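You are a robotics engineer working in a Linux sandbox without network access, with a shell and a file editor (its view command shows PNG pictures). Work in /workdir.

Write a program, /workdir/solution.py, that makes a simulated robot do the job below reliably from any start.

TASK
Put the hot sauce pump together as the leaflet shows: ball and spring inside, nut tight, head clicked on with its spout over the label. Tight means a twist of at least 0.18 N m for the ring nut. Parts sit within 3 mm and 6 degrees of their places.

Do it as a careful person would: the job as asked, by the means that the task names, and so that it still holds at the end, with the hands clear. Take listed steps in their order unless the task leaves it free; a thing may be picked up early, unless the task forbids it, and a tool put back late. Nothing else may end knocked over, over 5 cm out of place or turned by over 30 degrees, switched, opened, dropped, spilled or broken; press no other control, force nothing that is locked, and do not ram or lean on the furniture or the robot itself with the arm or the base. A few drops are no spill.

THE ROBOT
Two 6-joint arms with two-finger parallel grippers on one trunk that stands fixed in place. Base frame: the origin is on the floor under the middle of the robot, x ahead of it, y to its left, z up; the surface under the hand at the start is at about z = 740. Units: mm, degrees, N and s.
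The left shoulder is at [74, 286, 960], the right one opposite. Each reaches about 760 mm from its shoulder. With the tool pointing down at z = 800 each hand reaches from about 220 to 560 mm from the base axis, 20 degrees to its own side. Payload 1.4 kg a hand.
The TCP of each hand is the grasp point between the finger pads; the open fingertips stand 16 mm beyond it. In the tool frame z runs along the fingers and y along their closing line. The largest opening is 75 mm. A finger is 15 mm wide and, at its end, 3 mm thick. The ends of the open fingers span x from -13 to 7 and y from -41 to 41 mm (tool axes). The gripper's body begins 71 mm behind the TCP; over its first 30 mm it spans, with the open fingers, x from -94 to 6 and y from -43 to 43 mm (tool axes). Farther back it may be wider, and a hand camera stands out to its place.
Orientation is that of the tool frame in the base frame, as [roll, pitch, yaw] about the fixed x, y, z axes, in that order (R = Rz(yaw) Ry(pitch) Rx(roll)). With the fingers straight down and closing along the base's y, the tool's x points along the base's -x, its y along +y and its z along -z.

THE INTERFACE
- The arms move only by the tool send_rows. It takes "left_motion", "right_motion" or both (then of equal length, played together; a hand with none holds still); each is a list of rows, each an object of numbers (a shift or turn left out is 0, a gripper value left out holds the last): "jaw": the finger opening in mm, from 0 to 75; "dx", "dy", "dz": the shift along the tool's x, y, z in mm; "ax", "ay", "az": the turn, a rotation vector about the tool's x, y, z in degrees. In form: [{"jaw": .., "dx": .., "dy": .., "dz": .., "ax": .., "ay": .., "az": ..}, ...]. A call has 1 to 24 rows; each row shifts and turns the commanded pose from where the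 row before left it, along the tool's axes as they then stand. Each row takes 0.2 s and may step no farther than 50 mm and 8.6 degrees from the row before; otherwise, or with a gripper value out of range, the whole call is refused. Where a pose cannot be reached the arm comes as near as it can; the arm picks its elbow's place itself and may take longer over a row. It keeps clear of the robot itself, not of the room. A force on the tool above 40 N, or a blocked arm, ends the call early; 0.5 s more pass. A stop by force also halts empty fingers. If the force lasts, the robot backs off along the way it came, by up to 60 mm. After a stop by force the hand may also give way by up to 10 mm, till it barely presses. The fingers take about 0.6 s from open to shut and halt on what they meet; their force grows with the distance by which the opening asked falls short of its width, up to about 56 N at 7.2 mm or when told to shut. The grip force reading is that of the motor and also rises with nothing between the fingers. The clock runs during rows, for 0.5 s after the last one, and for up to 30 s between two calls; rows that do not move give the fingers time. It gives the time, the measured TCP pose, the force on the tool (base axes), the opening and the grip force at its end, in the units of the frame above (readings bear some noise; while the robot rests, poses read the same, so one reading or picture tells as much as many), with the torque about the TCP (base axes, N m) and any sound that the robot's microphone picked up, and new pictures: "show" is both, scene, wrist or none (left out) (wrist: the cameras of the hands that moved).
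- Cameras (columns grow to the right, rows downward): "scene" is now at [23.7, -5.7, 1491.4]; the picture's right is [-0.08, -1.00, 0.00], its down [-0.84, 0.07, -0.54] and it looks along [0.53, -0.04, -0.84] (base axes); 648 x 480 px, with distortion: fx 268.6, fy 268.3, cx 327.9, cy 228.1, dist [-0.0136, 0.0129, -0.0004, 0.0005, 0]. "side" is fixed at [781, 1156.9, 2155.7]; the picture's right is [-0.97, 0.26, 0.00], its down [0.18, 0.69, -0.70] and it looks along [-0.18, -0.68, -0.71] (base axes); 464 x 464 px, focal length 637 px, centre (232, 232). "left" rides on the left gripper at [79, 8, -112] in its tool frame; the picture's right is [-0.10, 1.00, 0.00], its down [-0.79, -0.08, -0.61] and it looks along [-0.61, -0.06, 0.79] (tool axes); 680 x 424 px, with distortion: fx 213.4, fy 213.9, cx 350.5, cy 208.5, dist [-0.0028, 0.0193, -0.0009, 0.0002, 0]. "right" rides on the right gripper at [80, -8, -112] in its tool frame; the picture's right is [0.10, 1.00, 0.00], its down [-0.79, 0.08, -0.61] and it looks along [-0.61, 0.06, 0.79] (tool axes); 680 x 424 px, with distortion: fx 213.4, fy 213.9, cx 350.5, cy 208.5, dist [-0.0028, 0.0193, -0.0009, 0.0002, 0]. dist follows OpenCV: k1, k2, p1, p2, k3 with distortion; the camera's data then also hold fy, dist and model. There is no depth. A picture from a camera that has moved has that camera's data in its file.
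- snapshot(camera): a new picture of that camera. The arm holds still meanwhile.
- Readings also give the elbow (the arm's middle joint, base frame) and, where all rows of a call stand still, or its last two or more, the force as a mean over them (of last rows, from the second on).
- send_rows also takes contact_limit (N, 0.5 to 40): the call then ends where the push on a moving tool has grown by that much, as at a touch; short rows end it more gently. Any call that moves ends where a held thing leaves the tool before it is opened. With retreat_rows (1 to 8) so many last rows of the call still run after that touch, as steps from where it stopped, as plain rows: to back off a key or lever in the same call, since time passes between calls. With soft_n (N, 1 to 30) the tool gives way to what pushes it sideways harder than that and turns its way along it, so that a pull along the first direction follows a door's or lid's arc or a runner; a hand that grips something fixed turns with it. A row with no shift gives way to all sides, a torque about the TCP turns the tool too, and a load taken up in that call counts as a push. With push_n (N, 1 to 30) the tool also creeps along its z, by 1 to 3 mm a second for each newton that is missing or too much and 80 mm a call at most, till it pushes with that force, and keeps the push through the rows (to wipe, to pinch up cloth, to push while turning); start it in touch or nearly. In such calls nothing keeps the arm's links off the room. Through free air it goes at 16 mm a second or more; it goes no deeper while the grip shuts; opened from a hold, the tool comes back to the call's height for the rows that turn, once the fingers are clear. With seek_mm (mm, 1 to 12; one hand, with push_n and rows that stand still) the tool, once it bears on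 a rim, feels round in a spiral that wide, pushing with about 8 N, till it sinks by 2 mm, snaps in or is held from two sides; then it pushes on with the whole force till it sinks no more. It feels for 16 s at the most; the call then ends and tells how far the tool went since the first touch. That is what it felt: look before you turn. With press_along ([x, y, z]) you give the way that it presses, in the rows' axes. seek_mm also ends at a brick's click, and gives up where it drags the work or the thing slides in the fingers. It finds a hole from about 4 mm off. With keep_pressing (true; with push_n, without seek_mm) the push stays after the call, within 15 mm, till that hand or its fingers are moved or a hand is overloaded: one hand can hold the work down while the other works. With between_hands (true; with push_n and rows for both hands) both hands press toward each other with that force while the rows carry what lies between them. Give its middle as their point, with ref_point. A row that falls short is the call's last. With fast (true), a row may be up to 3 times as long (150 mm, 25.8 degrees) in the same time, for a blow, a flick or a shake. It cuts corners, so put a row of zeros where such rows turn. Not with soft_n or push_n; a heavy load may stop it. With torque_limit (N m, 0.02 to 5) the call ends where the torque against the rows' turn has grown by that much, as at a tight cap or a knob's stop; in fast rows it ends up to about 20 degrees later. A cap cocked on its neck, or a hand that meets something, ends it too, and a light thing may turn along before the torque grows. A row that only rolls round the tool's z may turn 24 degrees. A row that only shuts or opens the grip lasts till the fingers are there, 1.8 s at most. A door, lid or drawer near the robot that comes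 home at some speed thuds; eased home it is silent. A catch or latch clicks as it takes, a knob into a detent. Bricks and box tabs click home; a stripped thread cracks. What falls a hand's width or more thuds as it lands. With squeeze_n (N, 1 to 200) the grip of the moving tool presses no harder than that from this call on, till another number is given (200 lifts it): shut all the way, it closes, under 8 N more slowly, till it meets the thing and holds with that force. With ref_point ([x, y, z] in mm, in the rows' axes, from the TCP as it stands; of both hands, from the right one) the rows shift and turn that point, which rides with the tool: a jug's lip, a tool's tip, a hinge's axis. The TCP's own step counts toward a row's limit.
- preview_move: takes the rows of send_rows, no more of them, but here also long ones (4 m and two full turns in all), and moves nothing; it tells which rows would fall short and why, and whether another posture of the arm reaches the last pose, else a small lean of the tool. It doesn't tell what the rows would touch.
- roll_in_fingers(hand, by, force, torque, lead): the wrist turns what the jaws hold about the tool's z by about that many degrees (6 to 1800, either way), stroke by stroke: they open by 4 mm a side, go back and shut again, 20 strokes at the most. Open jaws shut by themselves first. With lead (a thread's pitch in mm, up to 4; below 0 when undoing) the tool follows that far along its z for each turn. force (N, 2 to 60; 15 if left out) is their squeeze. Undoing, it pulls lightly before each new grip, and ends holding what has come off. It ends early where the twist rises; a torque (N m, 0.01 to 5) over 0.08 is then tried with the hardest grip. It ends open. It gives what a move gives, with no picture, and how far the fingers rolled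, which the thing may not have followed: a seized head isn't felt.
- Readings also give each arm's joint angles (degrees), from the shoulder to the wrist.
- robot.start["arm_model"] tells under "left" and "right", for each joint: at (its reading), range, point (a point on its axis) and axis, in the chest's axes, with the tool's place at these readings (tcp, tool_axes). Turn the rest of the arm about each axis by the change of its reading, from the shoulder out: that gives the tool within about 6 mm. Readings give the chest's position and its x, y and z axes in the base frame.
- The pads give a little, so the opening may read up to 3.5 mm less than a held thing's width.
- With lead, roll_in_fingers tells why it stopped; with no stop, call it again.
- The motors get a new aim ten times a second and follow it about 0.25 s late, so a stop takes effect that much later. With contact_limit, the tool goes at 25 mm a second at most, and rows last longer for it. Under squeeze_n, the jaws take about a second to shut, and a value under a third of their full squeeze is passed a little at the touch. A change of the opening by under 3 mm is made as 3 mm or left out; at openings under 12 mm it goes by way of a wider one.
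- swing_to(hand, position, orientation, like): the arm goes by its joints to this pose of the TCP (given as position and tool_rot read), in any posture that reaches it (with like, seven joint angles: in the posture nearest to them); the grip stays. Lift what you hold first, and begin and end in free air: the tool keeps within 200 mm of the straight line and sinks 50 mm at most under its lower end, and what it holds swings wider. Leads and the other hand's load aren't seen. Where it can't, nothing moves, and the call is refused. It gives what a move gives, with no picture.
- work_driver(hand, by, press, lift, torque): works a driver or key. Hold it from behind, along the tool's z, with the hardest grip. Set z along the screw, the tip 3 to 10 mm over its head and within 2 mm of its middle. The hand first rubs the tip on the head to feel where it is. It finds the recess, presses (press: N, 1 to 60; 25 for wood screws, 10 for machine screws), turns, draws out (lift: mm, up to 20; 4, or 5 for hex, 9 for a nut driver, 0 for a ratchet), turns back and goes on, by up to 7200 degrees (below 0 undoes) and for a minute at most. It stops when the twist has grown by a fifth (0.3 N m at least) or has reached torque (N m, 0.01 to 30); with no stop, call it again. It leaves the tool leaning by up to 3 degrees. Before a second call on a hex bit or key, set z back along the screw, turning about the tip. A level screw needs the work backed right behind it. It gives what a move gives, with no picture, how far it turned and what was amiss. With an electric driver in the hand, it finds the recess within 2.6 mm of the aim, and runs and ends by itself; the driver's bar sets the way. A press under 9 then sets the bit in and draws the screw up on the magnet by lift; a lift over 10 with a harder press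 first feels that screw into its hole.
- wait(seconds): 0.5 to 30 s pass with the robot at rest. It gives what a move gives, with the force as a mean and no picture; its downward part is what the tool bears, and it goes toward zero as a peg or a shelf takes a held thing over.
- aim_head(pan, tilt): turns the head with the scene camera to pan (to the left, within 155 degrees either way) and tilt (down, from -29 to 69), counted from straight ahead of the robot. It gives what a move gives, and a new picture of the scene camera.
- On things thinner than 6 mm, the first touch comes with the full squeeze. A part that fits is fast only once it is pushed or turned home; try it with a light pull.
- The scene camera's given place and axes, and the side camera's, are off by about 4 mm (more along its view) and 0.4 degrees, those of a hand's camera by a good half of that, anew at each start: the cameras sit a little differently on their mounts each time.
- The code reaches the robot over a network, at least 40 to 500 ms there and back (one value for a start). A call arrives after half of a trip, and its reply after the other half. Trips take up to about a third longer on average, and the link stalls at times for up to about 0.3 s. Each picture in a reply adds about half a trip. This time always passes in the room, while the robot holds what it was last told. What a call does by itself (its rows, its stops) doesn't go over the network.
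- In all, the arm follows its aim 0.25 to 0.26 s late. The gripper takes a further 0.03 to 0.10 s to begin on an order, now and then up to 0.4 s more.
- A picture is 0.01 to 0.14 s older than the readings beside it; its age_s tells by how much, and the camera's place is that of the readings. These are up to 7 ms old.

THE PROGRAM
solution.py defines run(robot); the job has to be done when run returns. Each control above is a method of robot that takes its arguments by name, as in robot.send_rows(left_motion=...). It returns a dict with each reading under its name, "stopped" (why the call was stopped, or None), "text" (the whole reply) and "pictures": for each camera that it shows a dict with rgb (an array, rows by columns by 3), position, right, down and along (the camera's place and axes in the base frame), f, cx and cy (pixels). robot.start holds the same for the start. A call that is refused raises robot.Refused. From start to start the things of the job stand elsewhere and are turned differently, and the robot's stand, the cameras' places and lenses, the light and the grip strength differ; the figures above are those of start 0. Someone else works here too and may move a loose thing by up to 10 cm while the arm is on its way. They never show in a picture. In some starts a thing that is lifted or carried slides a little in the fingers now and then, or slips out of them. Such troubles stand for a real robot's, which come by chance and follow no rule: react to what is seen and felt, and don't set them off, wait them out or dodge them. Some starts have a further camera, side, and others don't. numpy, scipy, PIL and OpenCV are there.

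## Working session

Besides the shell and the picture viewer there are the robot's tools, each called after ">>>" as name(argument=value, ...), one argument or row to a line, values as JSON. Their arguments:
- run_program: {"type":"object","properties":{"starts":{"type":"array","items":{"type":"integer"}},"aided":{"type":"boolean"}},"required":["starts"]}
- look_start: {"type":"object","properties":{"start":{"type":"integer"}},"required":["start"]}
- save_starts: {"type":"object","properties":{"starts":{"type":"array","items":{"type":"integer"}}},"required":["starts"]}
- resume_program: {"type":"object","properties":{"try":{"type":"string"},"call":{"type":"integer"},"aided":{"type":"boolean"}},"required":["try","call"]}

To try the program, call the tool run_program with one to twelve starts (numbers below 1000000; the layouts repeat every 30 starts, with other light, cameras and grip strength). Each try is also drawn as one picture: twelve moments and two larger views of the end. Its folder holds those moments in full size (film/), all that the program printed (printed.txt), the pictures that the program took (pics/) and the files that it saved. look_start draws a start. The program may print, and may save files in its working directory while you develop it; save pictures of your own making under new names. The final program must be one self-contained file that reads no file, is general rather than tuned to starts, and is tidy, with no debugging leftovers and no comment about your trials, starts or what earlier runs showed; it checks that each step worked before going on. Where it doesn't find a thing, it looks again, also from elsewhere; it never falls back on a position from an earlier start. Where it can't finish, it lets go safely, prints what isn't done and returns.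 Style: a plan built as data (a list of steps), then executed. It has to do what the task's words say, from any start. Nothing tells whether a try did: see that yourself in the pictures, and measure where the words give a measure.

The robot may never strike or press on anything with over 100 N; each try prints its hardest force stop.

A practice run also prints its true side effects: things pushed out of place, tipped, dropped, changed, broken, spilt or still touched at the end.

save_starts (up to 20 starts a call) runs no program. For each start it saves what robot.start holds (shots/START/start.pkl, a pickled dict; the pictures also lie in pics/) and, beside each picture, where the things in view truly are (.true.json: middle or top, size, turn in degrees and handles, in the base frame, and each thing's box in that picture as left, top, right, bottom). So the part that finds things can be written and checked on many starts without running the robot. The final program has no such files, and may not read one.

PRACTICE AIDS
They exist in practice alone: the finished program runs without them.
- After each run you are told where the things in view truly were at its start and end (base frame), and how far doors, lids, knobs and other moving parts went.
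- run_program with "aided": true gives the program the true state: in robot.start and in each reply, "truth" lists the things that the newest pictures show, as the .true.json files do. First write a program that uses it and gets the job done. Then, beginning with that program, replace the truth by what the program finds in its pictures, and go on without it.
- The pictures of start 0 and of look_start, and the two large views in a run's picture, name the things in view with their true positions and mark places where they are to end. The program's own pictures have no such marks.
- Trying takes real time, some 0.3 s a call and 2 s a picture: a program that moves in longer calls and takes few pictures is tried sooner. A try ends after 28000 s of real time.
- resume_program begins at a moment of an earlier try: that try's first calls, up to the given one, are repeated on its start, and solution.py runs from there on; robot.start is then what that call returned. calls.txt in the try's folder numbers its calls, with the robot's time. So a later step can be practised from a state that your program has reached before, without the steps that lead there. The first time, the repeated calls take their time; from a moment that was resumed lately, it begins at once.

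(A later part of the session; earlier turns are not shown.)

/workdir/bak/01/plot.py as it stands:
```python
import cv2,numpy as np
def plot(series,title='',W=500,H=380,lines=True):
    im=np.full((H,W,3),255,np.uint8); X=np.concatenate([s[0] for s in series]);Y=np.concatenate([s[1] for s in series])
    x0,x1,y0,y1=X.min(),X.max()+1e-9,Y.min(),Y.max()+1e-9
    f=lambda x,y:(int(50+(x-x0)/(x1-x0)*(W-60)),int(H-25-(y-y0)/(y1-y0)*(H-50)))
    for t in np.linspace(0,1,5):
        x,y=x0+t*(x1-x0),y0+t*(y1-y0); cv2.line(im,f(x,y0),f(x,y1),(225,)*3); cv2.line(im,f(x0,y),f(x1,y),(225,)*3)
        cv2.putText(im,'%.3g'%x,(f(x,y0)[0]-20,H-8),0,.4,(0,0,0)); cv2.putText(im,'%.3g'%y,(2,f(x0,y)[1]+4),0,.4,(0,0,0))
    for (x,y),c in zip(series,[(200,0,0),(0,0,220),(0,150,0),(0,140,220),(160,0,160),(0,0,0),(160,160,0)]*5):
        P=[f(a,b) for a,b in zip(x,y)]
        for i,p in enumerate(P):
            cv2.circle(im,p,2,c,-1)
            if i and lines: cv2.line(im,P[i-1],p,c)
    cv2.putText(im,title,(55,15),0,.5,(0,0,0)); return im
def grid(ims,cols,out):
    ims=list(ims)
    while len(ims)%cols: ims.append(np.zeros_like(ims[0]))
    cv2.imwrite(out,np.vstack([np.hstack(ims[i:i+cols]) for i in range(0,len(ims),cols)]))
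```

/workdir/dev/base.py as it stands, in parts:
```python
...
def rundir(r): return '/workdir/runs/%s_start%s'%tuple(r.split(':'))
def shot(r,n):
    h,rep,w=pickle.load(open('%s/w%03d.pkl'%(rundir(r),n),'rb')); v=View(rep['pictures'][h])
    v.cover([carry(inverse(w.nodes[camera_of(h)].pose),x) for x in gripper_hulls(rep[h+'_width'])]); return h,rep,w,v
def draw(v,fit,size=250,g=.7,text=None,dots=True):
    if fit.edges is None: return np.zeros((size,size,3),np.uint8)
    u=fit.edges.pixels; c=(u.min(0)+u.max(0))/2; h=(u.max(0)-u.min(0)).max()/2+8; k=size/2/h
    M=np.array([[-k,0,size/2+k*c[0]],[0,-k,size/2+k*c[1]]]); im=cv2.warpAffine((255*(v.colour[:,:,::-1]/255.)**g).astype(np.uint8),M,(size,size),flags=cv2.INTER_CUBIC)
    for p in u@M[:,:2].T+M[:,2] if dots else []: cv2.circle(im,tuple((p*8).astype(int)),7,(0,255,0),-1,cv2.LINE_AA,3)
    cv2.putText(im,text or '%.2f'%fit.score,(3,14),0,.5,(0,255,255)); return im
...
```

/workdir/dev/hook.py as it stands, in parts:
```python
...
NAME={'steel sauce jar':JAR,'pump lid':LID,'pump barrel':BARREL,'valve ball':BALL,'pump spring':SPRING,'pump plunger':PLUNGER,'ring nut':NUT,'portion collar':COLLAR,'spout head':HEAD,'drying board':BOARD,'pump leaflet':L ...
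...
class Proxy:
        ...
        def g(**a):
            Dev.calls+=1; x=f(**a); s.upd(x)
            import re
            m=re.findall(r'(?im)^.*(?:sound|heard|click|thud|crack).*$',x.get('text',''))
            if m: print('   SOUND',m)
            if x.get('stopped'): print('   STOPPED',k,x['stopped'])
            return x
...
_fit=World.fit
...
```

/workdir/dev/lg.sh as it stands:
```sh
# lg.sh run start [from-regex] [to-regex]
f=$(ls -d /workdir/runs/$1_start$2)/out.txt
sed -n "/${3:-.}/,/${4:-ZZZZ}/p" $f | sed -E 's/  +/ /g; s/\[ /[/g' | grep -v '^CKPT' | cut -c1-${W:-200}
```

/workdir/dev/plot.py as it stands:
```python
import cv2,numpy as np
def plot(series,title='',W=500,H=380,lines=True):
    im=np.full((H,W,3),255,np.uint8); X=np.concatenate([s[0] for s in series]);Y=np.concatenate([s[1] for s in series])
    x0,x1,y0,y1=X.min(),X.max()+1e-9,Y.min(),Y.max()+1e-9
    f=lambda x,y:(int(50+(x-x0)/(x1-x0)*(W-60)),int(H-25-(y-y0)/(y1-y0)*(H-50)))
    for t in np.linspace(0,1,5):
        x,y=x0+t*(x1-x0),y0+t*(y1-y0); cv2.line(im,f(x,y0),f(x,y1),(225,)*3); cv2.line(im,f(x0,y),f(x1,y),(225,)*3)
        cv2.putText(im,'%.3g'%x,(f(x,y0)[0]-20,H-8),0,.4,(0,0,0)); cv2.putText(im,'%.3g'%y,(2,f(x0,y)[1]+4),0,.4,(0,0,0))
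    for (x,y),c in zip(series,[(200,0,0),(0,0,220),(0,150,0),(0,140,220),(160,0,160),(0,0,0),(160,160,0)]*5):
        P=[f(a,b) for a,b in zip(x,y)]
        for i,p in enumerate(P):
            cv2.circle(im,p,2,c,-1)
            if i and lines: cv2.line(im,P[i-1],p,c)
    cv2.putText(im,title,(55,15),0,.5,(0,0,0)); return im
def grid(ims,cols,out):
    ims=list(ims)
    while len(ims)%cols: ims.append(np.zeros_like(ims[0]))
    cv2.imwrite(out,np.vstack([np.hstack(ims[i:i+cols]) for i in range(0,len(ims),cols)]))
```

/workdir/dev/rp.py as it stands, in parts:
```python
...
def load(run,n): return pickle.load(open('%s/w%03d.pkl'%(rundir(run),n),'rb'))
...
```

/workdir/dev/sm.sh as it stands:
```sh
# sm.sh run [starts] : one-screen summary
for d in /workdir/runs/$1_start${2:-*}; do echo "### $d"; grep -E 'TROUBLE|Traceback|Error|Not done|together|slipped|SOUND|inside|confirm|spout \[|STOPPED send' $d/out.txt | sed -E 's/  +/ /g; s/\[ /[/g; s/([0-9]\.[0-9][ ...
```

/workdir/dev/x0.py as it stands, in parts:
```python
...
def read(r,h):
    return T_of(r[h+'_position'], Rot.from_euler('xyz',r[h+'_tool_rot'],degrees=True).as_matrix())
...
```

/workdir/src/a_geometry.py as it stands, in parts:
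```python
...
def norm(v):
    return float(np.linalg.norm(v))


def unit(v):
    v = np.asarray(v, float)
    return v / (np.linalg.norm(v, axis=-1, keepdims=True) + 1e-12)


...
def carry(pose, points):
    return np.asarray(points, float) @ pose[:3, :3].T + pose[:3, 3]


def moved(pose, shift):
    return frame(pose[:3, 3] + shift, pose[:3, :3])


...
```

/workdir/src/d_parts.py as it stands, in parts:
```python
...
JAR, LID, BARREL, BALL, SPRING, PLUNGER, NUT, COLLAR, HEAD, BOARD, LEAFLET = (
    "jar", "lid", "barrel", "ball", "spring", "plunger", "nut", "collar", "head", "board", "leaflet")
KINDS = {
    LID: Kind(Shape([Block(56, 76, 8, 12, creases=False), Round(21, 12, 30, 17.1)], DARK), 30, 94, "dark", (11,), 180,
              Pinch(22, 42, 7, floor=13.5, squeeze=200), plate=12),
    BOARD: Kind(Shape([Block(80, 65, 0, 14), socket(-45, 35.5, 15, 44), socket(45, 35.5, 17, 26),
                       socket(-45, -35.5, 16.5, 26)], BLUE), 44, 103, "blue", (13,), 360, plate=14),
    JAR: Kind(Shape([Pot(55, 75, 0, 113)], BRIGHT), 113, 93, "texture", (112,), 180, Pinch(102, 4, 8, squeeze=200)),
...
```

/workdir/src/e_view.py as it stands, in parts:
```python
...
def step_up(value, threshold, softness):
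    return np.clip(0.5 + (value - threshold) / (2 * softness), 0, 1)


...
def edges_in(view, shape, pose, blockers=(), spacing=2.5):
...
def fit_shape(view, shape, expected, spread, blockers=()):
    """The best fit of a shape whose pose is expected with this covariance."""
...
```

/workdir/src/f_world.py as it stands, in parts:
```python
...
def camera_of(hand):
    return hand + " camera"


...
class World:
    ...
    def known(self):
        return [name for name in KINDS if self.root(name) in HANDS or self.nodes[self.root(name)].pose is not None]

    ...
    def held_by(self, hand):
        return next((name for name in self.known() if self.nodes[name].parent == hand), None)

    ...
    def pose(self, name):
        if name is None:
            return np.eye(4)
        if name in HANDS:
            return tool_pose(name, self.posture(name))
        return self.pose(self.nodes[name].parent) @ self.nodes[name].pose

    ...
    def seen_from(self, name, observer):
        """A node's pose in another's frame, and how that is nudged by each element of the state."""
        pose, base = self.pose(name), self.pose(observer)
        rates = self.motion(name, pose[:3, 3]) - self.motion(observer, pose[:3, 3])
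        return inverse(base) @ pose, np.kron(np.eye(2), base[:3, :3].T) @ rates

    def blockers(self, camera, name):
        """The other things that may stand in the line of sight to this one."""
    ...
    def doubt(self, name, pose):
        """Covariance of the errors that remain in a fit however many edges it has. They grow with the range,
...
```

```bash
cd /workdir; cp -r src bak/07; W=200 bash dev/sm.sh 029 | grep -v 'confirm'; for d in runs/029_*; do echo $d; tail -12 $d/out.txt | grep -E 'head|lid|nut|collar'; done
```

```text
### /workdir/runs/029_start38
 [147 478s] inside ball 0.67 104.04
 [172 558s] inside spring 0.71 91.98
 SOUND ['heard: snap']
 [372 1305s] spout [-0.34 -0.62 0. -1.22 0.68 0.91] [-0.04 0.11 66.58]
The pump is together.
### /workdir/runs/029_start44
 SOUND ['heard: thud']
 [116 380s] inside ball 0.66 106.74
 !! TROUBLE the spring is not where it was @ give_lost < close_on < pick < relay < fetch
 !! TROUBLE the spring is not where it was @ give_lost < close_on < pick < relay < fetch
 !! TROUBLE the spring is not where it was @ give_lost < expect < close_on < pick < relay
 !! TROUBLE the spring is not where it was @ give_lost < expect < close_on < pick < relay
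 !! TROUBLE the spring is not where it was @ give_lost < close_on < pick < relay < fetch
 !! TROUBLE the spring is not where it was @ give_lost < expect < close_on < pick < relay
 [299 963s] inside spring 0.69 99.71
 SOUND ['heard: snap']
 [482 1634s] spout [0.6 -2.01 0. -3.96 -1.22 -1.26] [-0.4 -1.76 66.54]
The pump is together.
### /workdir/runs/029_start50
 STOPPED send_rows stopped in row 8 (left hand): the held thing left the tool; the commanded pose is now the measured one
 !! TROUBLE the left arm stopped: stopped in row 8 (left hand): the held thing left the tool; the commanded pose is now the measured one @ play < travel < go_to < inspect < insert < install
 [168 485s] inside ball 0.65 106.41
 [191 555s] inside spring 0.61 101.30
 SOUND ['heard: snap']
 [384 1405s] spout [-0.11 -0.35 0. -0.69 0.22 -0.43] [0.24 0.71 67.85]
The pump is together.
### /workdir/runs/029_start54
 STOPPED send_rows stopped in row 13 (left hand): the arm was blocked; the commanded pose is now the measured one
 !! TROUBLE the left arm stopped: stopped in row 13 (left hand): the arm was blocked; the commanded pose is now the measured one @ play < ease < drag_jar < fetch_jar < carry_out
 !! TROUBLE the lid is not where it was @ give_lost < expect < close_on < pick < install
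 !! TROUBLE the jar is not where it was @ insert < install < fit < carry_out < carry_out < run
 !! TROUBLE the jar is not where it was @ insert < install < fit < carry_out < carry_out < run
 [309 958s] inside ball 0.64 110.48
 [334 1035s] inside spring 0.63 105.38
 STOPPED send_rows stopped in row 7 (right hand): the held thing left the tool; the commanded pose is now the measured one
 !! TROUBLE the right arm stopped: stopped in row 7 (right hand): the held thing left the tool; the commanded pose is now the measured one @ play < ease < settle < lift < pick
 SOUND ['heard: snap']
 [540 1795s] spout [0.22 -0.38 0. -0.76 -0.44 -0.6 ] [0.45 -0.12 66.98]
The pump is together.
### /workdir/runs/029_start69
 STOPPED send_rows stopped in row 3 (left hand): it sank and bears again, or is held from two sides; the commanded pose is now the measured one
 SOUND ['heard: thud']
 [214 631s] inside ball 0.66 84.29
 [237 699s] inside spring 0.73 68.09
 SOUND ['heard: snap']
 [413 1354s] spout [-1.06 -1.27 0. -2.53 2.07 -1.38] [-0.6 -1.77 65.91]
The pump is together.
### /workdir/runs/029_start89
 !! TROUBLE the jar does not come within reach @ fetch_jar < carry_out < carry_out < run < run < <module>
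 !! TROUBLE there is no free way for the left arm @ route < travel < go_to < close_on < drag_jar
 SOUND ['heard: thud']
 [474 1242s] inside ball 0.60 112.74
 !! TROUBLE the spring has slid in the fingers @ inspect < insert < install < fit < carry_out < carry_out
 [528 1380s] inside spring 0.70 106.42
 !! TROUBLE the plunger is not where it was @ give_lost < expect < close_on < pick < install
 SOUND ['heard: snap']
 [740 2076s] spout [-0.04 0.47 0. 0.92 0.08 0.44] [1.09 -0.17 66.82]
The pump is together.
runs/029_start38
     | nut [302, -65] z[861, 882] yaw-67.0 tilt0
     | head [259, -63] z[910, 942] yaw-92.0 tilt1
     | collar [301, -64] z[882, 896] yaw-120.0 tilt0
runs/029_start44
     | nut [312, -68] z[861, 882] yaw4.0 tilt0
     | head [267, -63] z[906, 943] yaw-95.0 tilt4
     | collar [311, -67] z[882, 896] yaw-94.0 tilt0
runs/029_start50
     | nut [324, 32] z[861, 882] yaw-75.0 tilt0
     | head [353, 2] z[912, 941] yaw43.0 tilt0
     | collar [324, 32] z[882, 896] yaw-80.0 tilt0
runs/029_start54
     | nut [316, 59] z[861, 882] yaw-18.0 tilt0
     | head [302, 19] z[910, 942] yaw-19.0 tilt2
     | collar [316, 59] z[882, 896] yaw-56.0 tilt0
runs/029_start69
     | nut [308, -39] z[861, 882] yaw-104.0 tilt0
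     | head [267, -28] z[911, 945] yaw-102.0 tilt3
     | collar [308, -38] z[882, 896] yaw47.0 tilt0
runs/029_start89
     | nut [300, 72] z[861, 882] yaw112.0 tilt0
     | head [304, 29] z[910, 942] yaw5.0 tilt1
     | collar [300, 72] z[882, 896] yaw-76.0 tilt0
```

View /workdir/runs/029_start44/film.png

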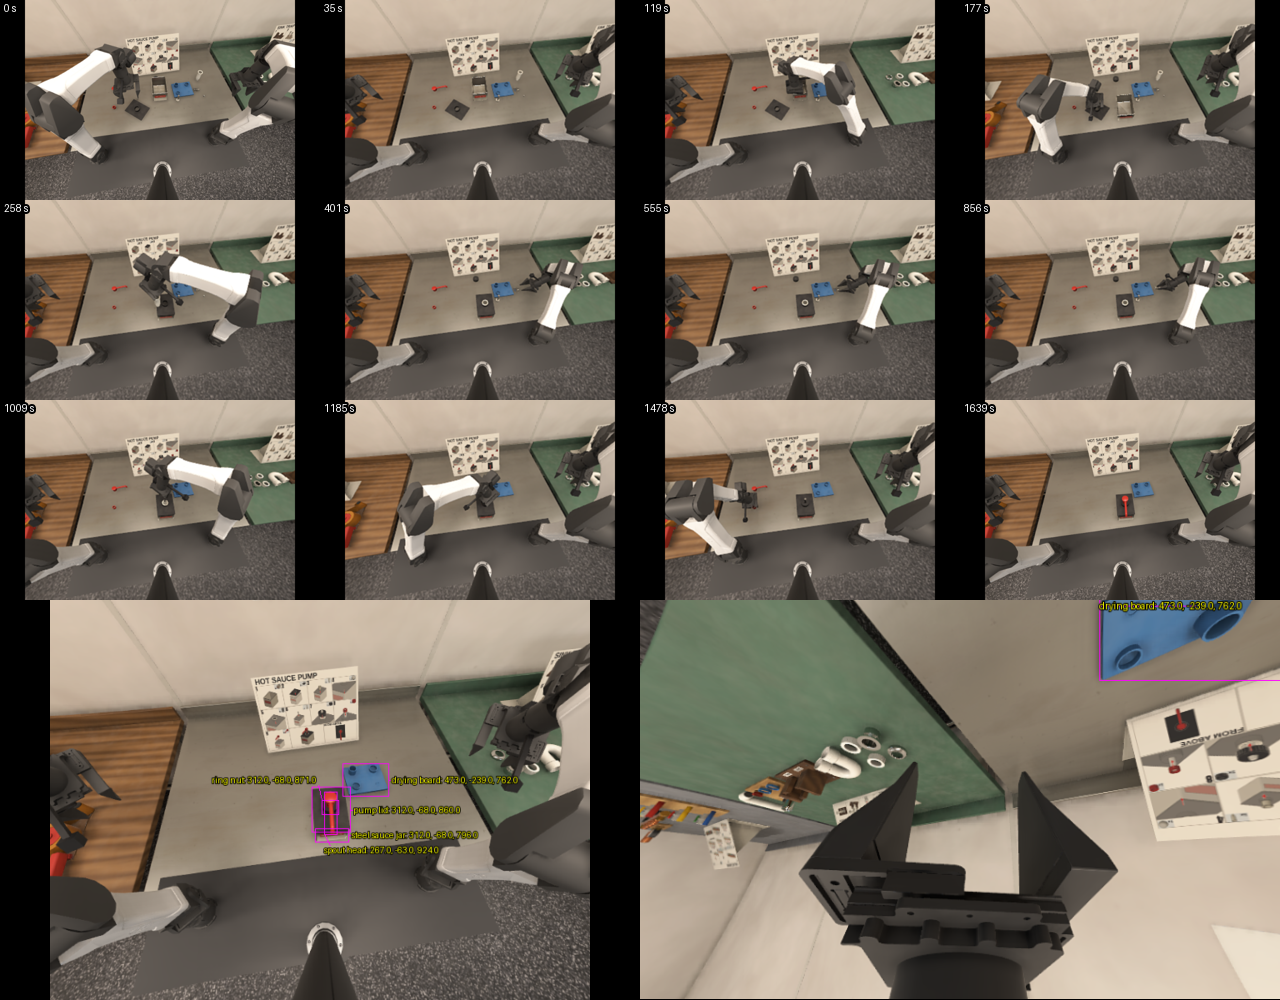

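```bash
cd /workdir; cat > dev/ht.py <<'E'
# ht.py run:start... : head and plunger truth over the last pictures
exec(open('/workdir/dev/base.py').read())
for run in sys.argv[1:]:
    N=len(glob.glob(rundir(run)+'/w*.pkl')); print(run)
    for n in range(N-7,N+1):
        h,rep,w=pickle.load(open('%s/w%03d.pkl'%(rundir(run),n),'rb')); tr={NAME.get(t['name']):t for t in rep.get('truth',[])}
        print('  ',n,h[0],'held' if w.held_by(h) else '    ',' | '.join('%s %s %s yaw %s tilt %s'%(k,tr[k]['centre'][:2],tr[k]['foot_top_z'],tr[k]['yaw'],tr[k]['tilt']) for k in (HEAD,PLUNGER,LID) if k in tr))
E
python dev/ht.py 029:44 029:69 029:54; W=150 bash dev/lg.sh 029 44 '===== click' '===== take' | tail -32
```

```text
029:44
   247 l held head [267.0, -63.0] [948.0, 979.0] yaw -95.0 tilt 1 | plunger [312.0, -68.0] [845.0, 926.0] yaw 56.0 tilt 0 | lid [312.0, -68.0] [845.0, 875.0] yaw -93.0 tilt 0
   248 l held head [267.0, -64.0] [928.0, 958.0] yaw -95.0 tilt 1 | plunger [312.0, -68.0] [845.0, 926.0] yaw 56.0 tilt 0 | lid [312.0, -68.0] [845.0, 875.0] yaw -93.0 tilt 0
   249 l held head [266.0, -63.0] [931.0, 961.0] yaw -95.0 tilt 1 | plunger [312.0, -68.0] [845.0, 926.0] yaw 56.0 tilt 0 | lid [312.0, -68.0] [845.0, 875.0] yaw -93.0 tilt 0
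   250 l held head [268.0, -64.0] [931.0, 963.0] yaw -95.0 tilt 1 | plunger [312.0, -68.0] [845.0, 926.0] yaw 56.0 tilt 0 | lid [312.0, -68.0] [845.0, 875.0] yaw -93.0 tilt 0
   251 l held head [267.0, -63.0] [930.0, 961.0] yaw -95.0 tilt 1 | plunger [312.0, -68.0] [845.0, 926.0] yaw 56.0 tilt 0 | lid [312.0, -68.0] [845.0, 875.0] yaw -93.0 tilt 0
   252 l held head [269.0, -63.0] [919.0, 953.0] yaw -95.0 tilt 2 | plunger [312.0, -68.0] [845.0, 926.0] yaw 56.0 tilt 0 | lid [312.0, -68.0] [845.0, 875.0] yaw -93.0 tilt 0
   253 l      head [267.0, -63.0] [906.0, 943.0] yaw -95.0 tilt 4 | plunger [311.0, -67.0] [845.0, 927.0] yaw 56.0 tilt 3 | lid [312.0, -68.0] [845.0, 875.0] yaw -93.0 tilt 0
   254 r      head [267.0, -63.0] [906.0, 943.0] yaw -95.0 tilt 4 | plunger [311.0, -67.0] [845.0, 927.0] yaw 56.0 tilt 3 | lid [312.0, -68.0] [845.0, 875.0] yaw -93.0 tilt 0
029:69
   190 l held head [264.0, -29.0] [925.0, 959.0] yaw -101.0 tilt 2 | plunger [307.0, -39.0] [845.0, 926.0] yaw 77.0 tilt 0 | lid [308.0, -39.0] [845.0, 875.0] yaw 79.0 tilt 0
   191 l held head [264.0, -32.0] [913.0, 959.0] yaw -100.0 tilt 8 | plunger [307.0, -39.0] [845.0, 926.0] yaw 75.0 tilt 0 | lid [308.0, -39.0] [845.0, 875.0] yaw 79.0 tilt 0
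   192 l held head [264.0, -31.0] [912.0, 958.0] yaw -100.0 tilt 8 | plunger [307.0, -39.0] [845.0, 926.0] yaw 75.0 tilt 0 | lid [308.0, -39.0] [845.0, 875.0] yaw 79.0 tilt 0
   193 l held head [267.0, -32.0] [906.0, 954.0] yaw -100.0 tilt 9 | plunger [309.0, -39.0] [845.0, 927.0] yaw 75.0 tilt 3 | lid [308.0, -39.0] [845.0, 875.0] yaw 79.0 tilt 0
   194 l held head [268.0, -30.0] [901.0, 951.0] yaw -101.0 tilt 10 | plunger [310.0, -38.0] [845.0, 927.0] yaw 77.0 tilt 2 | lid [308.0, -39.0] [845.0, 875.0] yaw 79.0 tilt 0
   195 l held head [265.0, -32.0] [905.0, 950.0] yaw -100.0 tilt 8 | plunger [308.0, -39.0] [845.0, 927.0] yaw 77.0 tilt 1 | lid [308.0, -39.0] [845.0, 875.0] yaw 79.0 tilt 0
   196 l      head [267.0, -28.0] [911.0, 945.0] yaw -102.0 tilt 3 | plunger [308.0, -38.0] [845.0, 926.0] yaw 77.0 tilt 0 | lid [308.0, -39.0] [845.0, 875.0] yaw 79.0 tilt 0
   197 r      head [267.0, -28.0] [911.0, 945.0] yaw -102.0 tilt 3 | plunger [308.0, -38.0] [845.0, 926.0] yaw 77.0 tilt 0 | lid [308.0, -39.0] [845.0, 875.0] yaw 79.0 tilt 0
029:54
   254 l held head [301.0, 19.0] [927.0, 959.0] yaw -18.0 tilt 1 | plunger [316.0, 59.0] [845.0, 926.0] yaw 88.0 tilt 0 | lid [316.0, 59.0] [845.0, 875.0] yaw 162.0 tilt 0
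   255 l held head [302.0, 18.0] [929.0, 961.0] yaw -19.0 tilt 2 | plunger [316.0, 59.0] [845.0, 926.0] yaw 88.0 tilt 0 | lid [316.0, 59.0] [845.0, 875.0] yaw 162.0 tilt 0
   256 l held head [301.0, 19.0] [927.0, 959.0] yaw -18.0 tilt 1 | plunger [316.0, 59.0] [845.0, 926.0] yaw 88.0 tilt 0 | lid [316.0, 59.0] [845.0, 875.0] yaw 162.0 tilt 0
   257 l held head [301.0, 19.0] [927.0, 959.0] yaw -18.0 tilt 1 | plunger [316.0, 59.0] [845.0, 926.0] yaw 88.0 tilt 0 | lid [316.0, 59.0] [845.0, 875.0] yaw 162.0 tilt 0
   258 l held head [301.0, 19.0] [927.0, 959.0] yaw -19.0 tilt 1 | plunger [316.0, 59.0] [845.0, 926.0] yaw 88.0 tilt 0 | lid [316.0, 59.0] [845.0, 875.0] yaw 162.0 tilt 0
   259 l held head [302.0, 19.0] [920.0, 952.0] yaw -19.0 tilt 2 | plunger [316.0, 59.0] [845.0, 926.0] yaw 88.0 tilt 0 | lid [316.0, 59.0] [845.0, 875.0] yaw 162.0 tilt 0
   260 l      head [302.0, 19.0] [910.0, 942.0] yaw -19.0 tilt 2 | plunger [316.0, 60.0] [845.0, 926.0] yaw 88.0 tilt 0 | lid [316.0, 59.0] [845.0, 875.0] yaw 162.0 tilt 0
   261 r      head [302.0, 19.0] [910.0, 942.0] yaw -19.0 tilt 2 | plunger [316.0, 60.0] [845.0, 926.0] yaw 88.0 tilt 0 | lid [316.0, 59.0] [845.0, 875.0] yaw 162.0 tilt 0
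 pic 242 l head 0.85
 pic 243 l head 0.81
 [456 1556s] pick miss [-2.37 0.94 -1.22]
 pic 244 l head 0.83
 [457 1560s] pick miss [-0.53 1.46 -0.21]
 [459 1563s] grip 36.7 53.8
 pic 245 l head 0.92
 after pick head [557, 275] z[776, 806] yaw5.0 tilt1
 pic 246 l lid 0.77 head 0.88
 pic 247 l lid 0.78 head 0.89
 [465 1583s] brought 106 [-0.95 0.38 -2.36 0.43 0.02 -0.14]
 pic 248 l lid 0.69 head 0.87
 [466 1588s] brought 86 [-1.05 -0.48 -3.33 0.65 0.01 0.06]
 pic 249 l lid 0.74 head 0.87
 [467 1592s] brought 86 [-1.73 -0.6 -0.11 0.04 0.29 -0.01]
 pic 250 l lid 0.80 head 0.88
 [468 1596s] brought 86 [-0.07 -1.22 0.72 -0.12 -0.1 0.06]
 pic 251 l lid 0.69 head 0.87
 [469 1600s] brought 86 [-0.37 -0.33 -0.91 0.21 0.1 0.1 ]
 pic 252 l lid 0.74 head 0.88
 [470 1604s] brought 73 [1.05 -0.9 3.13 -0.35 -0.47 -0.17]
 [471 1606s] pressed 10 [1.0, -1.2, 9.5] 
 [472 1608s] pressed 16 [0.2, 0.9, 14.2] 
 SOUND ['heard: snap']
 [473 1610s] pressed 21 [-1.1, 1.2, 18.0] snap
 pic 253 l lid 0.78 head 0.82
 TRUTH head [267, -63] z[906, 943] yaw-95.0 tilt4 | jar [312, -68] z[740, 853] yaw-93.0 tilt0 | plunger [311, -67] z[845, 927] yaw56.0 tilt3 cpu 2
===== turn the spout over the label
 pic 254 r lid 0.82 board 0.66 head 0.83
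 [482 1634s] spout [0.6 -2.01 0. -3.96 -1.22 -1.26] [-0.4 -1.76 66.54]
 TRUTH head [267, -63] z[906, 943] yaw-95.0 tilt4 | jar [312, -68] z[740, 853] yaw-93.0 tilt0 | plunger [311, -67] z[845, 927] yaw56.0 tilt3 cpu 0
===== take the hands away
```

```bash
cd /workdir; W=170 bash dev/lg.sh 029 44 '===== put the spring' '===== put the plunger' | grep -v recover | head -120
```

```text
===== put the spring into the barrel
 [116 380s] relay spring right 45.88903035076323 [370. -420.] 50.0
 pic 62 r board 0.66 plunger 0.73 spring 0.38
 pic 63 r board 0.78 spring 0.31
 pic 64 r board 0.78 spring 0.23
 pic 65 r board 0.79 spring 0.21
 [125 410s] pick miss [-0.92 -1.86 1.64]
 !! TROUBLE the spring is not where it was @ give_lost < close_on < pick < relay < fetch
 after pick spring [452, -353] z[736, 766] yaw-5.0 tilt90
put the spring into the barrel: the spring is not where it was
 pic 66 r board 0.80
 pic 67 r board 0.75
 pic 68 r board 0.66
 pic 69 r board 0.63 plunger 0.66
 pic 70 r board 0.67
 pic 71 r lid 0.33 board 0.64 plunger 0.70
 [135 436s] found spring [(449 -333 751 m0.83 s0.47 L), (446 -373 751 m0.83 s0.46 L), (462 -339 751 m0.73 s0.21 L), (442 -363 740 m0.56 s0.25)]
 pic 72 r board 0.78
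 pic 73 r board 0.62 plunger 0.68
 pic 74 r board 0.86
 pic 75 r lid 0.73 board 0.62 barrel 0.67 plunger 0.73
 [139 455s] found spring [(447 -334 751 m0.83 s0.55 L), (442 -374 751 m0.83 s0.45 L), (442 -360 740 m0.60 s0.24), (455 -371 751 m0.73 s0.15 L)]
 [139 455s] relay spring right 50.93143997710868 [370. -420.] 50.0
 pic 76 r board 0.68 plunger 0.75 spring 0.37
 pic 77 r board 0.79 spring 0.31
 pic 78 r board 0.79 spring 0.24
 pic 79 r board 0.77 spring 0.21
 [148 485s] pick miss [-2.63 -1.31 2. ]
 !! TROUBLE the spring is not where it was @ give_lost < close_on < pick < relay < fetch
 after pick spring [452, -353] z[736, 766] yaw-5.0 tilt90
put the spring into the barrel: the spring is not where it was
 pic 80 r board 0.79
 pic 81 r board 0.77
 pic 82 r board 0.66
 pic 83 r board 0.62 plunger 0.72
 pic 84 r board 0.68
 pic 85 r lid 0.33 board 0.65 plunger 0.68
 [158 511s] found spring [(448 -333 751 m0.82 s0.48 L), (444 -376 751 m0.82 s0.46 L), (462 -339 751 m0.71 s0.23 L), (442 -363 740 m0.56 s0.25)]
 pic 86 r board 0.79
 pic 87 r board 0.61 plunger 0.67
 pic 88 r board 0.88
 pic 89 r lid 0.74 board 0.64 barrel 0.66 plunger 0.67
 [162 530s] found spring [(447 -334 751 m0.82 s0.59 L), (443 -375 751 m0.82 s0.49 L), (442 -363 740 m0.59 s0.26), (435 -339 751 m0.72 s0.18 L)]
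 [162 530s] relay spring right 55.91506626893534 [370. -420.] 50.0
 pic 90 r board 0.68 plunger 0.75 spring 0.38
 pic 91 r board 0.79 spring 0.29
 pic 92 r board 0.78 spring 0.21
 pic 93 r board 0.82 spring 0.25
 pic 94 r board 0.67 plunger 0.77 spring 0.31
 !! TROUBLE the spring is not where it was @ give_lost < expect < close_on < pick < relay
 after pick spring [452, -353] z[736, 766] yaw-5.0 tilt90
put the spring into the barrel: the spring is not where it was
 pic 95 r board 0.66 plunger 0.79
 pic 96 r board 0.76
 pic 97 r board 0.66
 pic 98 r board 0.63 plunger 0.71
 pic 99 r board 0.66
 pic 100 r lid 0.33 board 0.64 plunger 0.69
 [182 588s] found spring [(446 -334 751 m0.83 s0.49 L), (443 -374 751 m0.83 s0.49 L), (430 -371 751 m0.73 s0.21 L), (442 -363 740 m0.57 s0.24)]
 pic 101 r board 0.78
 pic 102 r board 0.62 plunger 0.66
 pic 103 r board 0.86
 pic 104 r lid 0.75 board 0.62 barrel 0.66 plunger 0.69
 [186 608s] found spring [(447 -335 751 m0.81 s0.59 L), (442 -375 751 m0.81 s0.47 L), (442 -363 740 m0.60 s0.25), (435 -339 751 m0.72 s0.21 L)]
 [186 608s] relay spring right 55.889009844416705 [370. -420.] 50.0
 pic 105 r board 0.69 plunger 0.76 spring 0.34
 pic 106 r board 0.68 plunger 0.75 spring 0.35
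 pic 107 r board 0.68 plunger 0.75 spring 0.34
 !! TROUBLE the spring is not where it was @ give_lost < expect < close_on < pick < relay
 after pick spring [452, -353] z[736, 766] yaw-5.0 tilt90
put the spring into the barrel: the spring is not where it was
 pic 108 r board 0.68 plunger 0.73
 pic 109 r board 0.76
 pic 110 r board 0.67
 pic 111 r board 0.63 plunger 0.70
 pic 112 r board 0.69
 pic 113 r lid 0.33 board 0.64 plunger 0.69
 [203 653s] found spring [(444 -377 751 m0.83 s0.50 L), (447 -335 751 m0.83 s0.49 L), (430 -371 751 m0.73 s0.23 L), (442 -366 740 m0.57 s0.23), (448 -342 740 m0.59 s0.22)
 pic 114 r board 0.77
 pic 115 r board 0.61 plunger 0.72
 pic 116 r board 0.89
 pic 117 r lid 0.74 board 0.64 barrel 0.64 plunger 0.72
 [207 672s] found spring [(447 -335 751 m0.81 s0.58 L), (443 -376 751 m0.81 s0.43 L), (442 -363 740 m0.59 s0.25), (435 -339 751 m0.72 s0.14 L)]
 [207 672s] relay spring right 55.88536237210917 [370. -420.] 50.0
 pic 118 r board 0.70 plunger 0.75 spring 0.35
 pic 119 r board 0.67 plunger 0.74 spring 0.35
 pic 120 r board 0.67 plunger 0.75 spring 0.39
 pic 121 r board 0.78 spring 0.31
 pic 122 r board 0.78 spring 0.23
 pic 123 r board 0.78 spring 0.22
 [218 708s] pick miss [-2.42 -0.39 1.18]
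 !! TROUBLE the spring is not where it was @ give_lost < close_on < pick < relay < fetch
 after pick spring [452, -353] z[736, 766] yaw-5.0 tilt90
put the spring into the barrel: the spring is not where it was
 pic 124 r board 0.78
 pic 125 r board 0.76
 pic 126 r board 0.67
 pic 127 r board 0.62 plunger 0.71
 pic 128 r board 0.68
 pic 129 r lid 0.33 board 0.63 plunger 0.68
 [228 733s] found spring [(447 -335 751 m0.85 s0.47 L), (444 -375 751 m0.85 s0.47 L), (430 -371 751 m0.74 s0.23 L), (442 -366 740 m0.57 s0.25)]
 pic 130 r board 0.79
 pic 131 r board 0.62 plunger 0.68
 pic 132 r board 0.88
 pic 133 r lid 0.74 board 0.63 barrel 0.64 plunger 0.72
 [232 753s] found spring [(447 -335 751 m0.81 s0.54 L), (444 -374 751 m0.81 s0.45 L), (442 -363 740 m0.60 s0.24), (435 -339 751 m0.71 s0.20 L)]
 [232 753s] relay spring right 60.89987605243854 [370. -420.] 50.0
 pic 134 r board 0.69 plunger 0.75 spring 0.36
 pic 135 r board 0.67 plunger 0.75 spring 0.33
 pic 136 r board 0.68 plunger 0.75 spring 0.35
 !! TROUBLE the spring is not where it was @ give_lost < expect < close_on < pick < relay
 after pick spring [452, -353] z[736, 766] yaw-5.0 tilt90
put the spring into the barrel: the spring is not where it was
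 pic 137 r board 0.68 plunger 0.71
 pic 138 r board 0.78
 pic 139 r board 0.65
 pic 140 r board 0.62 plunger 0.68
 pic 141 r board 0.67
 pic 142 r lid 0.33 board 0.63 plunger 0.70
 [249 799s] found spring [(446 -335 751 m0.84 s0.48 L), (444 -378 751 m0.84 s0.45 L), (430 -371 751 m0.73 s0.21 L), (442 -366 740 m0.56 s0.23)]
```

```bash
cd /workdir; python - <<'E'
exec(open('/workdir/dev/base.py').read())
ims=[];tex=[]
for n in (62,63,64,65,105):
    h,rep,w,v=shot('029:44',n); f=_fit(w,v,h,SPRING); ims.append(draw(v,f,360))
    v2=copy.copy(v); v2.colour=np.dstack([v.texture*255]*3); tex.append(draw(v2,f,360,1.0))
cv2.imwrite('v/a.png',np.vstack([np.hstack(ims),np.hstack(tex)]))
E
```

```text
(no output)
```

View /workdir/v/a.png

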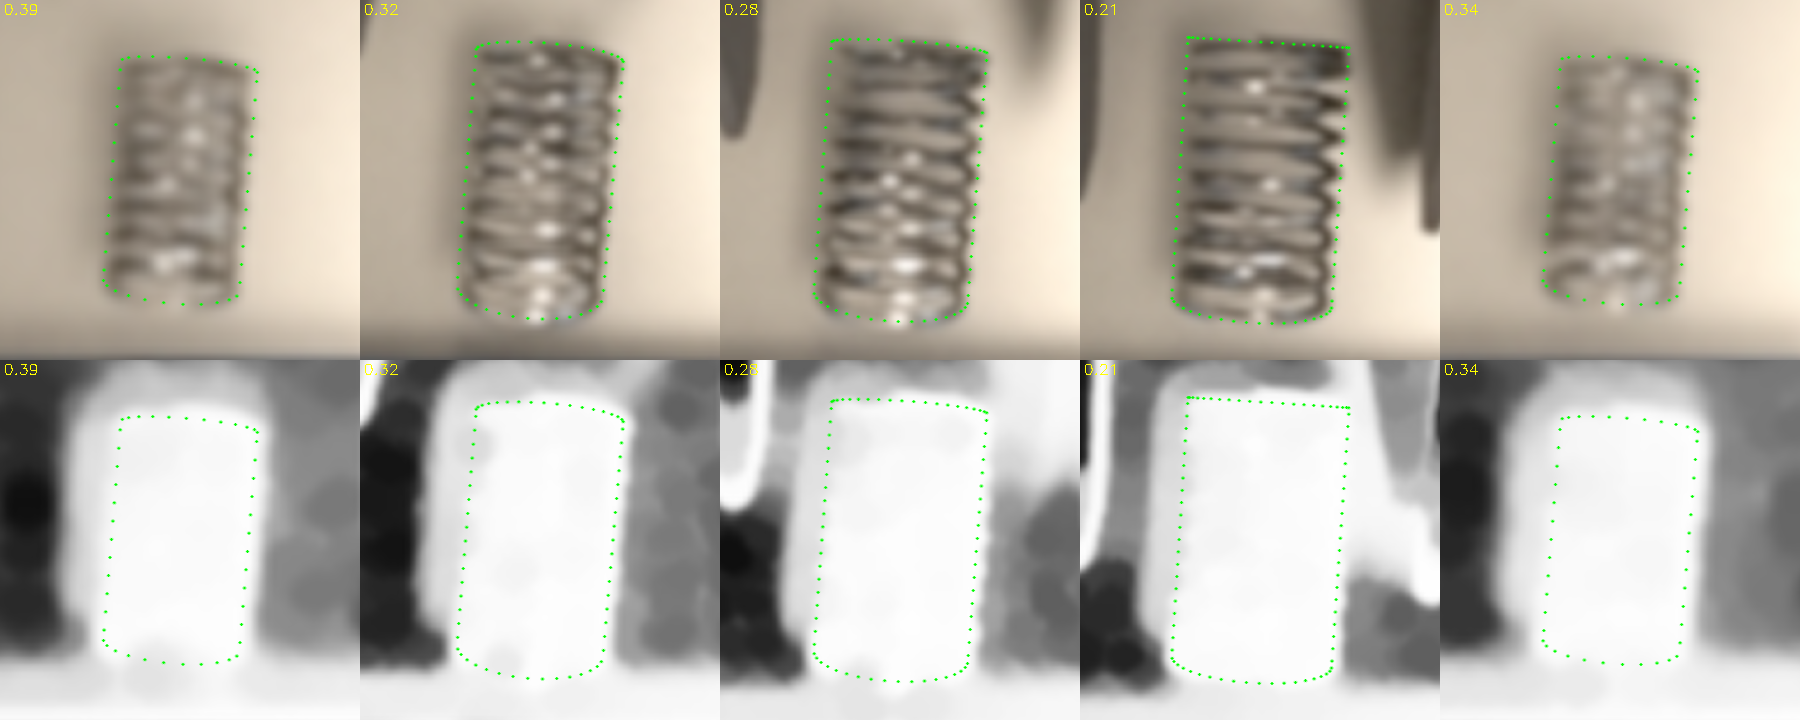

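```bash
cd /workdir; cat dev/ds.py; cat dev/spr.py | head -30; ls -la dev/ds_*.pkl; ls runs | tr '\n' ' '
```

```text
# builds dev/ds_<name>.pkl : (tag, picture, free mask, true pose in the camera, blockers, held, up)
exec(open('/workdir/dev/base.py').read())
out={}
for run in sys.argv[1:]:
    N=len(glob.glob(rundir(run)+'/w*.pkl')); last={}
    for n in range(13,N+1):
        h,rep,w=pickle.load(open('%s/w%03d.pkl'%(rundir(run),n),'rb')); tr={NAME.get(t['name']):t for t in rep.get('truth',[])}; v=None
        cam=inverse(w.pose(camera_of(h))) ; ref={}
        for name in (BARREL,PLUNGER,SPRING,COLLAR,NUT,HEAD,BALL):
            if name not in tr or name not in w.known() or (tr[name]['tilt']>1 and name!=BALL): continue
            t=tr[name]; k=KINDS[name]; P=cam@w.pose(name); d=norm(carry(P,k.height/2*Z))
            if d>260 or (name in INSIDE and w.nodes[name].parent in KINDS): continue
            if v is None: v=shot(run,n)[3]
            T=frame([*t['centre'][:2],np.mean(t['foot_top_z'])-k.height/2],turn(t['yaw']*Z))@frame((0,42.5*(name==HEAD),0))
            held=w.nodes[name].parent==h; Q=None
            for r in (LID,BOARD):
                if r in tr and r in w.standing() and not tr[r]['tilt'] and norm((cam@w.pose(r))[:3,3])<300 and norm(tpose(tr[r])[:2,3]-T[:2,3])<170 and Q is None:
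                    if r not in ref:
                        ex,rates=w.seen_from(r,camera_of(h)); sp=rates@w.cov@rates.T+np.diag([2,2,2,.2,.2,.2])**2
                        ref[r]=fit_shape(v,KINDS[r].shape,ex,sp,w.blockers(camera_of(h),r))
                    f=ref[r]
                    if f.score>.55 and f.edges.share>.5:
                        L=tpose(tr[r])
                        if abs(wrap(gap(L,w.pose(r))[5]))>90: L=L@frame(axes=turn(180*Z))
                        Q=f.pose@inverse(L)@T; kind=r
            if Q is None and w.nodes[name].parent is None and t['foot_top_z'][0]<760: Q=P; kind='table'
            if Q is None or norm((Q-P)[:3,3])>12: continue
            e=edges_in(v,k.shape,Q,w.blockers(camera_of(h),name),6.)
            if e.share<.3: continue
            key=(name,held,kind)
            if key in last and norm((last[key]-Q)[:3,3])<6 and n%3: continue
            last[key]=Q
            out.setdefault(name,[]).append(('%s:%d %s%s'%(run,n,kind,' held'*held),rep['pictures'][h],v.free,Q,w.blockers(camera_of(h),name),held))
for name,v in out.items():
    pickle.dump(v,open('dev/ds_%s.pkl'%name,'wb')); import collections; print(name,collections.Counter(x[0].split(' ',1)[1] for x in v))
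exec(open('/workdir/dev/base.py').read())
def tex(v,k=5,c=1.5):
    b=v.busy**2/(v.busy**2+(c*v.knee)**2)
    return cv2.GaussianBlur(cv2.morphologyEx(b,cv2.MORPH_CLOSE,cv2.getStructuringElement(cv2.MORPH_ELLIPSE,(k,k))),(0,0),.7)
ims=[]
for run,ns in (('013',(1,5,6,7,9,11,12,14)),('012',(4,5,6))):
  for n in ns:
    h,rep,w,v=shot(run,n)
    if SPRING not in w.known(): continue
    p=w.seen_from(SPRING,camera_of(h))[0]; e=edges_in(v,KINDS[SPRING].shape,p)
    if len(e.points)<5: continue
    a=draw(v,Fit(p,0,edges=e),200,text='%d k%.1f'%(n,v.knee),dots=False)
    v.colour=np.dstack([tex(v,7,1.0)*255]*3); ims.append(np.vstack([a,draw(v,Fit(p,0,edges=e),200,g=1,dots=True)]))
grid(ims,6,'v/a.png')
-rw-r--r-- 1 agent agent 102727870 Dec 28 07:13 dev/ds_ball.pkl
-rw-r--r-- 1 agent agent 301369745 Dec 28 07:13 dev/ds_barrel.pkl
-rw-r--r-- 1 agent agent 123508665 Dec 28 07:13 dev/ds_collar.pkl
-rw-r--r-- 1 agent agent  55411499 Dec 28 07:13 dev/ds_head.pkl
-rw-r--r-- 1 agent agent 111962253 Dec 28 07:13 dev/ds_nut.pkl
-rw-r--r-- 1 agent agent 182403464 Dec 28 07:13 dev/ds_plunger.pkl
-rw-r--r-- 1 agent agent 154676995 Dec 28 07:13 dev/ds_spring.pkl
002_start1 004_start1 005_start1 006_start1 007_start2 007_start4 008_start4 009_start2 010_start4 011_start4 012_start4 013_start4 014_start4 015_start0 015_start1 015_start2 015_start3 016_start15 017_start10 017_start11 017_start12 017_start13 017_start14 017_start15 017_start4 017_start5 017_start6 017_start7 017_start8 017_start9 018_start4 019_start0 019_start4 020_start0 020_start4 021_start0 022_start0 023_start0 024_start0 025_start0 025_start1 025_start2 025_start4 026_start31 026_start32 026_start33 026_start37 026_start40 026_start42 027_start38 027_start39 027_start41 027_start44 027_start46 027_start48 027_start50 027_start54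 027_start55 027_start59 027_start62 027_start67 028_start42 029_start38 029_start44 029_start50 029_start54 029_start69 029_start89 
```

```bash
cd /workdir; cat > dev/wy.py <<'E'
exec(open('/workdir/dev/base.py').read())
part=sys.argv[1]
def tex(v,busy,knee):
    nb=cv2.dilate(step_up(v.colour[...,0]/(v.colour[...,2]+1),0.78,0.08),np.ones((3,3)))
    e=nb*busy**2/(busy**2+knee**2)
    return cv2.GaussianBlur(cv2.morphologyEx(e,cv2.MORPH_CLOSE,cv2.getStructuringElement(cv2.MORPH_ELLIPSE,(7,7))),(0,0),.8)
def hp(v,s): return np.sqrt(2*((v.slope-cv2.GaussianBlur(v.slope,(0,0),s))**2).mean(2))
V={'old':lambda v:tex(v,v.busy,1.2*v.knee),'k2.2':lambda v:tex(v,v.busy,2.2*v.knee),'k3.5':lambda v:tex(v,v.busy,3.5*v.knee),'hp2 1':lambda v:tex(v,hp(v,2),v.knee),'hp2 1.6':lambda v:tex(v,hp(v,2),1.6*v.knee),'hp1.3 .8':lambda v:tex(v,hp(v,1.3),.8*v.knee)}
rows={}; rng=np.random.default_rng(0)
for d in sorted(glob.glob('runs/02[679]_*')):
    run=d[5:8]+':'+d.split('start')[1]; N=len(glob.glob(d+'/w*.pkl')); seen=0
    for n in range(13,min(N,260)):
        h,rep,w=pickle.load(open('%s/w%03d.pkl'%(d,n),'rb'))
        if part not in w.known(): continue
        par=w.nodes[part].parent
        if par in KINDS: break
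        P=w.seen_from(part,camera_of(h))[0]; tr={NAME.get(t['name']):t for t in rep.get('truth',[])}
        if norm(P[:3,3])>330 or part not in tr or norm(carry(w.pose(part),KINDS[part].height/2*Z)[:2]-tr[part]['centre'][:2])>22: continue
        if rng.random()>(.9 if norm(P[:3,3])<200 else .3): continue
        v=shot(run,n)[3]; e=edges_in(v,KINDS[part].shape,P,w.blockers(camera_of(h),part),6.)
        if e.share<.3: continue
        key='held' if par else 'near' if norm(P[:3,3])<200 else 'far'; r=[]
        ex,rates=w.seen_from(part,camera_of(h)); sp=rates@w.cov@rates.T+w.doubt(part,ex); bl=w.blockers(camera_of(h),part)
        off=moved(ex,32*unit(np.cross(ex[:3,3],rng.normal(size=3))))
        for k,fn in V.items():
            v.__dict__['texture']=fn(v); f=fit_shape(v,KINDS[part].shape,ex,sp,bl); g=fit_shape(v,KINDS[part].shape,off,sp+np.diag([4,4,4,0,0,0.])**2,bl)
            m=lambda p:carry(p,KINDS[part].height/2*Z)
            r.append((f.score,g.score,norm(np.cross(unit(m(ex)),m(f.pose)-m(ex)))))
        rows.setdefault(key,[]).append(r)
for key,r in rows.items():
    r=np.array(r); print(key,len(r))
    for i,k in enumerate(V): print('  %-9s'%k,'score',np.percentile(r[:,i,0],[2,10,25,50,90]),'false',np.percentile(r[:,i,1],[50,90,98]),'shift',np.percentile(r[:,i,2],[50,90]))
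E
export OMP_NUM_THREADS=1; (timeout 560 python dev/wy.py ball > /tmp/b.txt 2>&1 &); timeout 560 python dev/wy.py spring; sleep 5; cat /tmp/b.txt
```

```text
near 123
  old       score [0.22 0.28 0.39 0.47 0.63] false [0.15 0.38 0.52] shift [1.1  2.68]
  k2.2      score [0.31 0.35 0.42 0.48 0.66] false [0.16 0.37 0.51] shift [1.09 2.75]
  k3.5      score [0.31 0.36 0.41 0.49 0.67] false [0.16 0.36 0.53] shift [1.18 2.93]
  hp2 1     score [0.14 0.29 0.4  0.48 0.59] false [0.16 0.36 0.47] shift [1.22 2.7 ]
  hp2 1.6   score [0.23 0.31 0.43 0.52 0.63] false [0.17 0.37 0.55] shift [1.2  2.54]
  hp1.3 .8  score [0.24 0.34 0.4  0.5  0.6 ] false [0.17 0.35 0.55] shift [1.22 2.4 ]
held 117
  old       score [0.05 0.14 0.26 0.45 0.65] false [0.13 0.38 0.56] shift [0.87 1.82]
  k2.2      score [0.06 0.12 0.29 0.53 0.7 ] false [0.13 0.34 0.5 ] shift [0.95 2.08]
  k3.5      score [0.05 0.13 0.33 0.53 0.71] false [0.12 0.37 0.5 ] shift [0.95 2.12]
  hp2 1     score [0.02 0.1  0.19 0.42 0.6 ] false [0.15 0.47 0.85] shift [1.04 2.27]
  hp2 1.6   score [0.03 0.15 0.27 0.47 0.62] false [0.14 0.48 0.84] shift [1.11 2.47]
  hp1.3 .8  score [0.02 0.13 0.19 0.46 0.63] false [0.15 0.45 0.83] shift [1.11 2.49]
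far 41
  old       score [0.34 0.42 0.51 0.58 0.65] false [0.16 0.31 0.37] shift [1.26 2.79]
  k2.2      score [0.43 0.52 0.55 0.61 0.7 ] false [0.11 0.3  0.38] shift [1.31 3.26]
  k3.5      score [0.37 0.5  0.55 0.61 0.67] false [0.11 0.26 0.38] shift [1.31 3.02]
  hp2 1     score [0.4  0.45 0.5  0.54 0.62] false [0.07 0.26 0.33] shift [1.44 3.64]
  hp2 1.6   score [0.43 0.47 0.52 0.6  0.68] false [0.08 0.26 0.43] shift [1.37 3.72]
  hp1.3 .8  score [0.44 0.47 0.51 0.55 0.64] false [0.06 0.26 0.38] shift [1.45 3.53]
far 17
  old       score [0.   0.2  0.38 0.51 0.75] false [0.   0.29 0.38] shift [1.65 3.89]
  k2.2      score [0.   0.11 0.37 0.54 0.75] false [0.   0.23 0.31] shift [1.5 3.4]
  k3.5      score [0.   0.14 0.39 0.53 0.75] false [0.   0.29 0.32] shift [1.6  3.21]
  hp2 1     score [0.   0.   0.44 0.55 0.78] false [0.   0.31 0.42] shift [2.01 3.59]
  hp2 1.6   score [0.   0.   0.43 0.55 0.76] false [0.   0.25 0.3 ] shift [1.83 2.98]
  hp1.3 .8  score [0.   0.   0.44 0.56 0.77] false [0.   0.24 0.33] shift [1.95 3.04]
near 83
  old       score [0.34 0.4  0.48 0.57 0.75] false [0.11 0.41 0.54] shift [2.57 5.31]
  k2.2      score [0.32 0.4  0.5  0.65 0.78] false [0.02 0.34 0.67] shift [2.58 5.34]
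  k3.5      score [0.3  0.38 0.48 0.59 0.76] false [0.   0.37 0.65] shift [2.58 5.37]
  hp2 1     score [0.23 0.34 0.43 0.55 0.72] false [0.06 0.49 0.81] shift [2.21 5.39]
  hp2 1.6   score [0.27 0.37 0.46 0.62 0.76] false [0.01 0.5  0.8 ] shift [2.28 5.47]
  hp1.3 .8  score [0.25 0.36 0.42 0.6  0.74] false [0.05 0.36 0.69] shift [2.16 5.56]
held 70
  old       score [0.27 0.4  0.48 0.59 0.76] false [0.14 0.3  0.42] shift [0.62 1.42]
  k2.2      score [0.38 0.5  0.54 0.62 0.8 ] false [0.11 0.29 0.5 ] shift [0.6  1.13]
  k3.5      score [0.37 0.46 0.56 0.66 0.79] false [0.07 0.27 0.42] shift [0.54 1.28]
  hp2 1     score [0.24 0.34 0.42 0.53 0.71] false [0.13 0.33 0.48] shift [0.69 1.6 ]
  hp2 1.6   score [0.35 0.42 0.51 0.62 0.75] false [0.06 0.3  0.46] shift [0.65 1.55]
  hp1.3 .8  score [0.3  0.39 0.47 0.57 0.72] false [0.12 0.31 0.48] shift [0.66 1.49]
```

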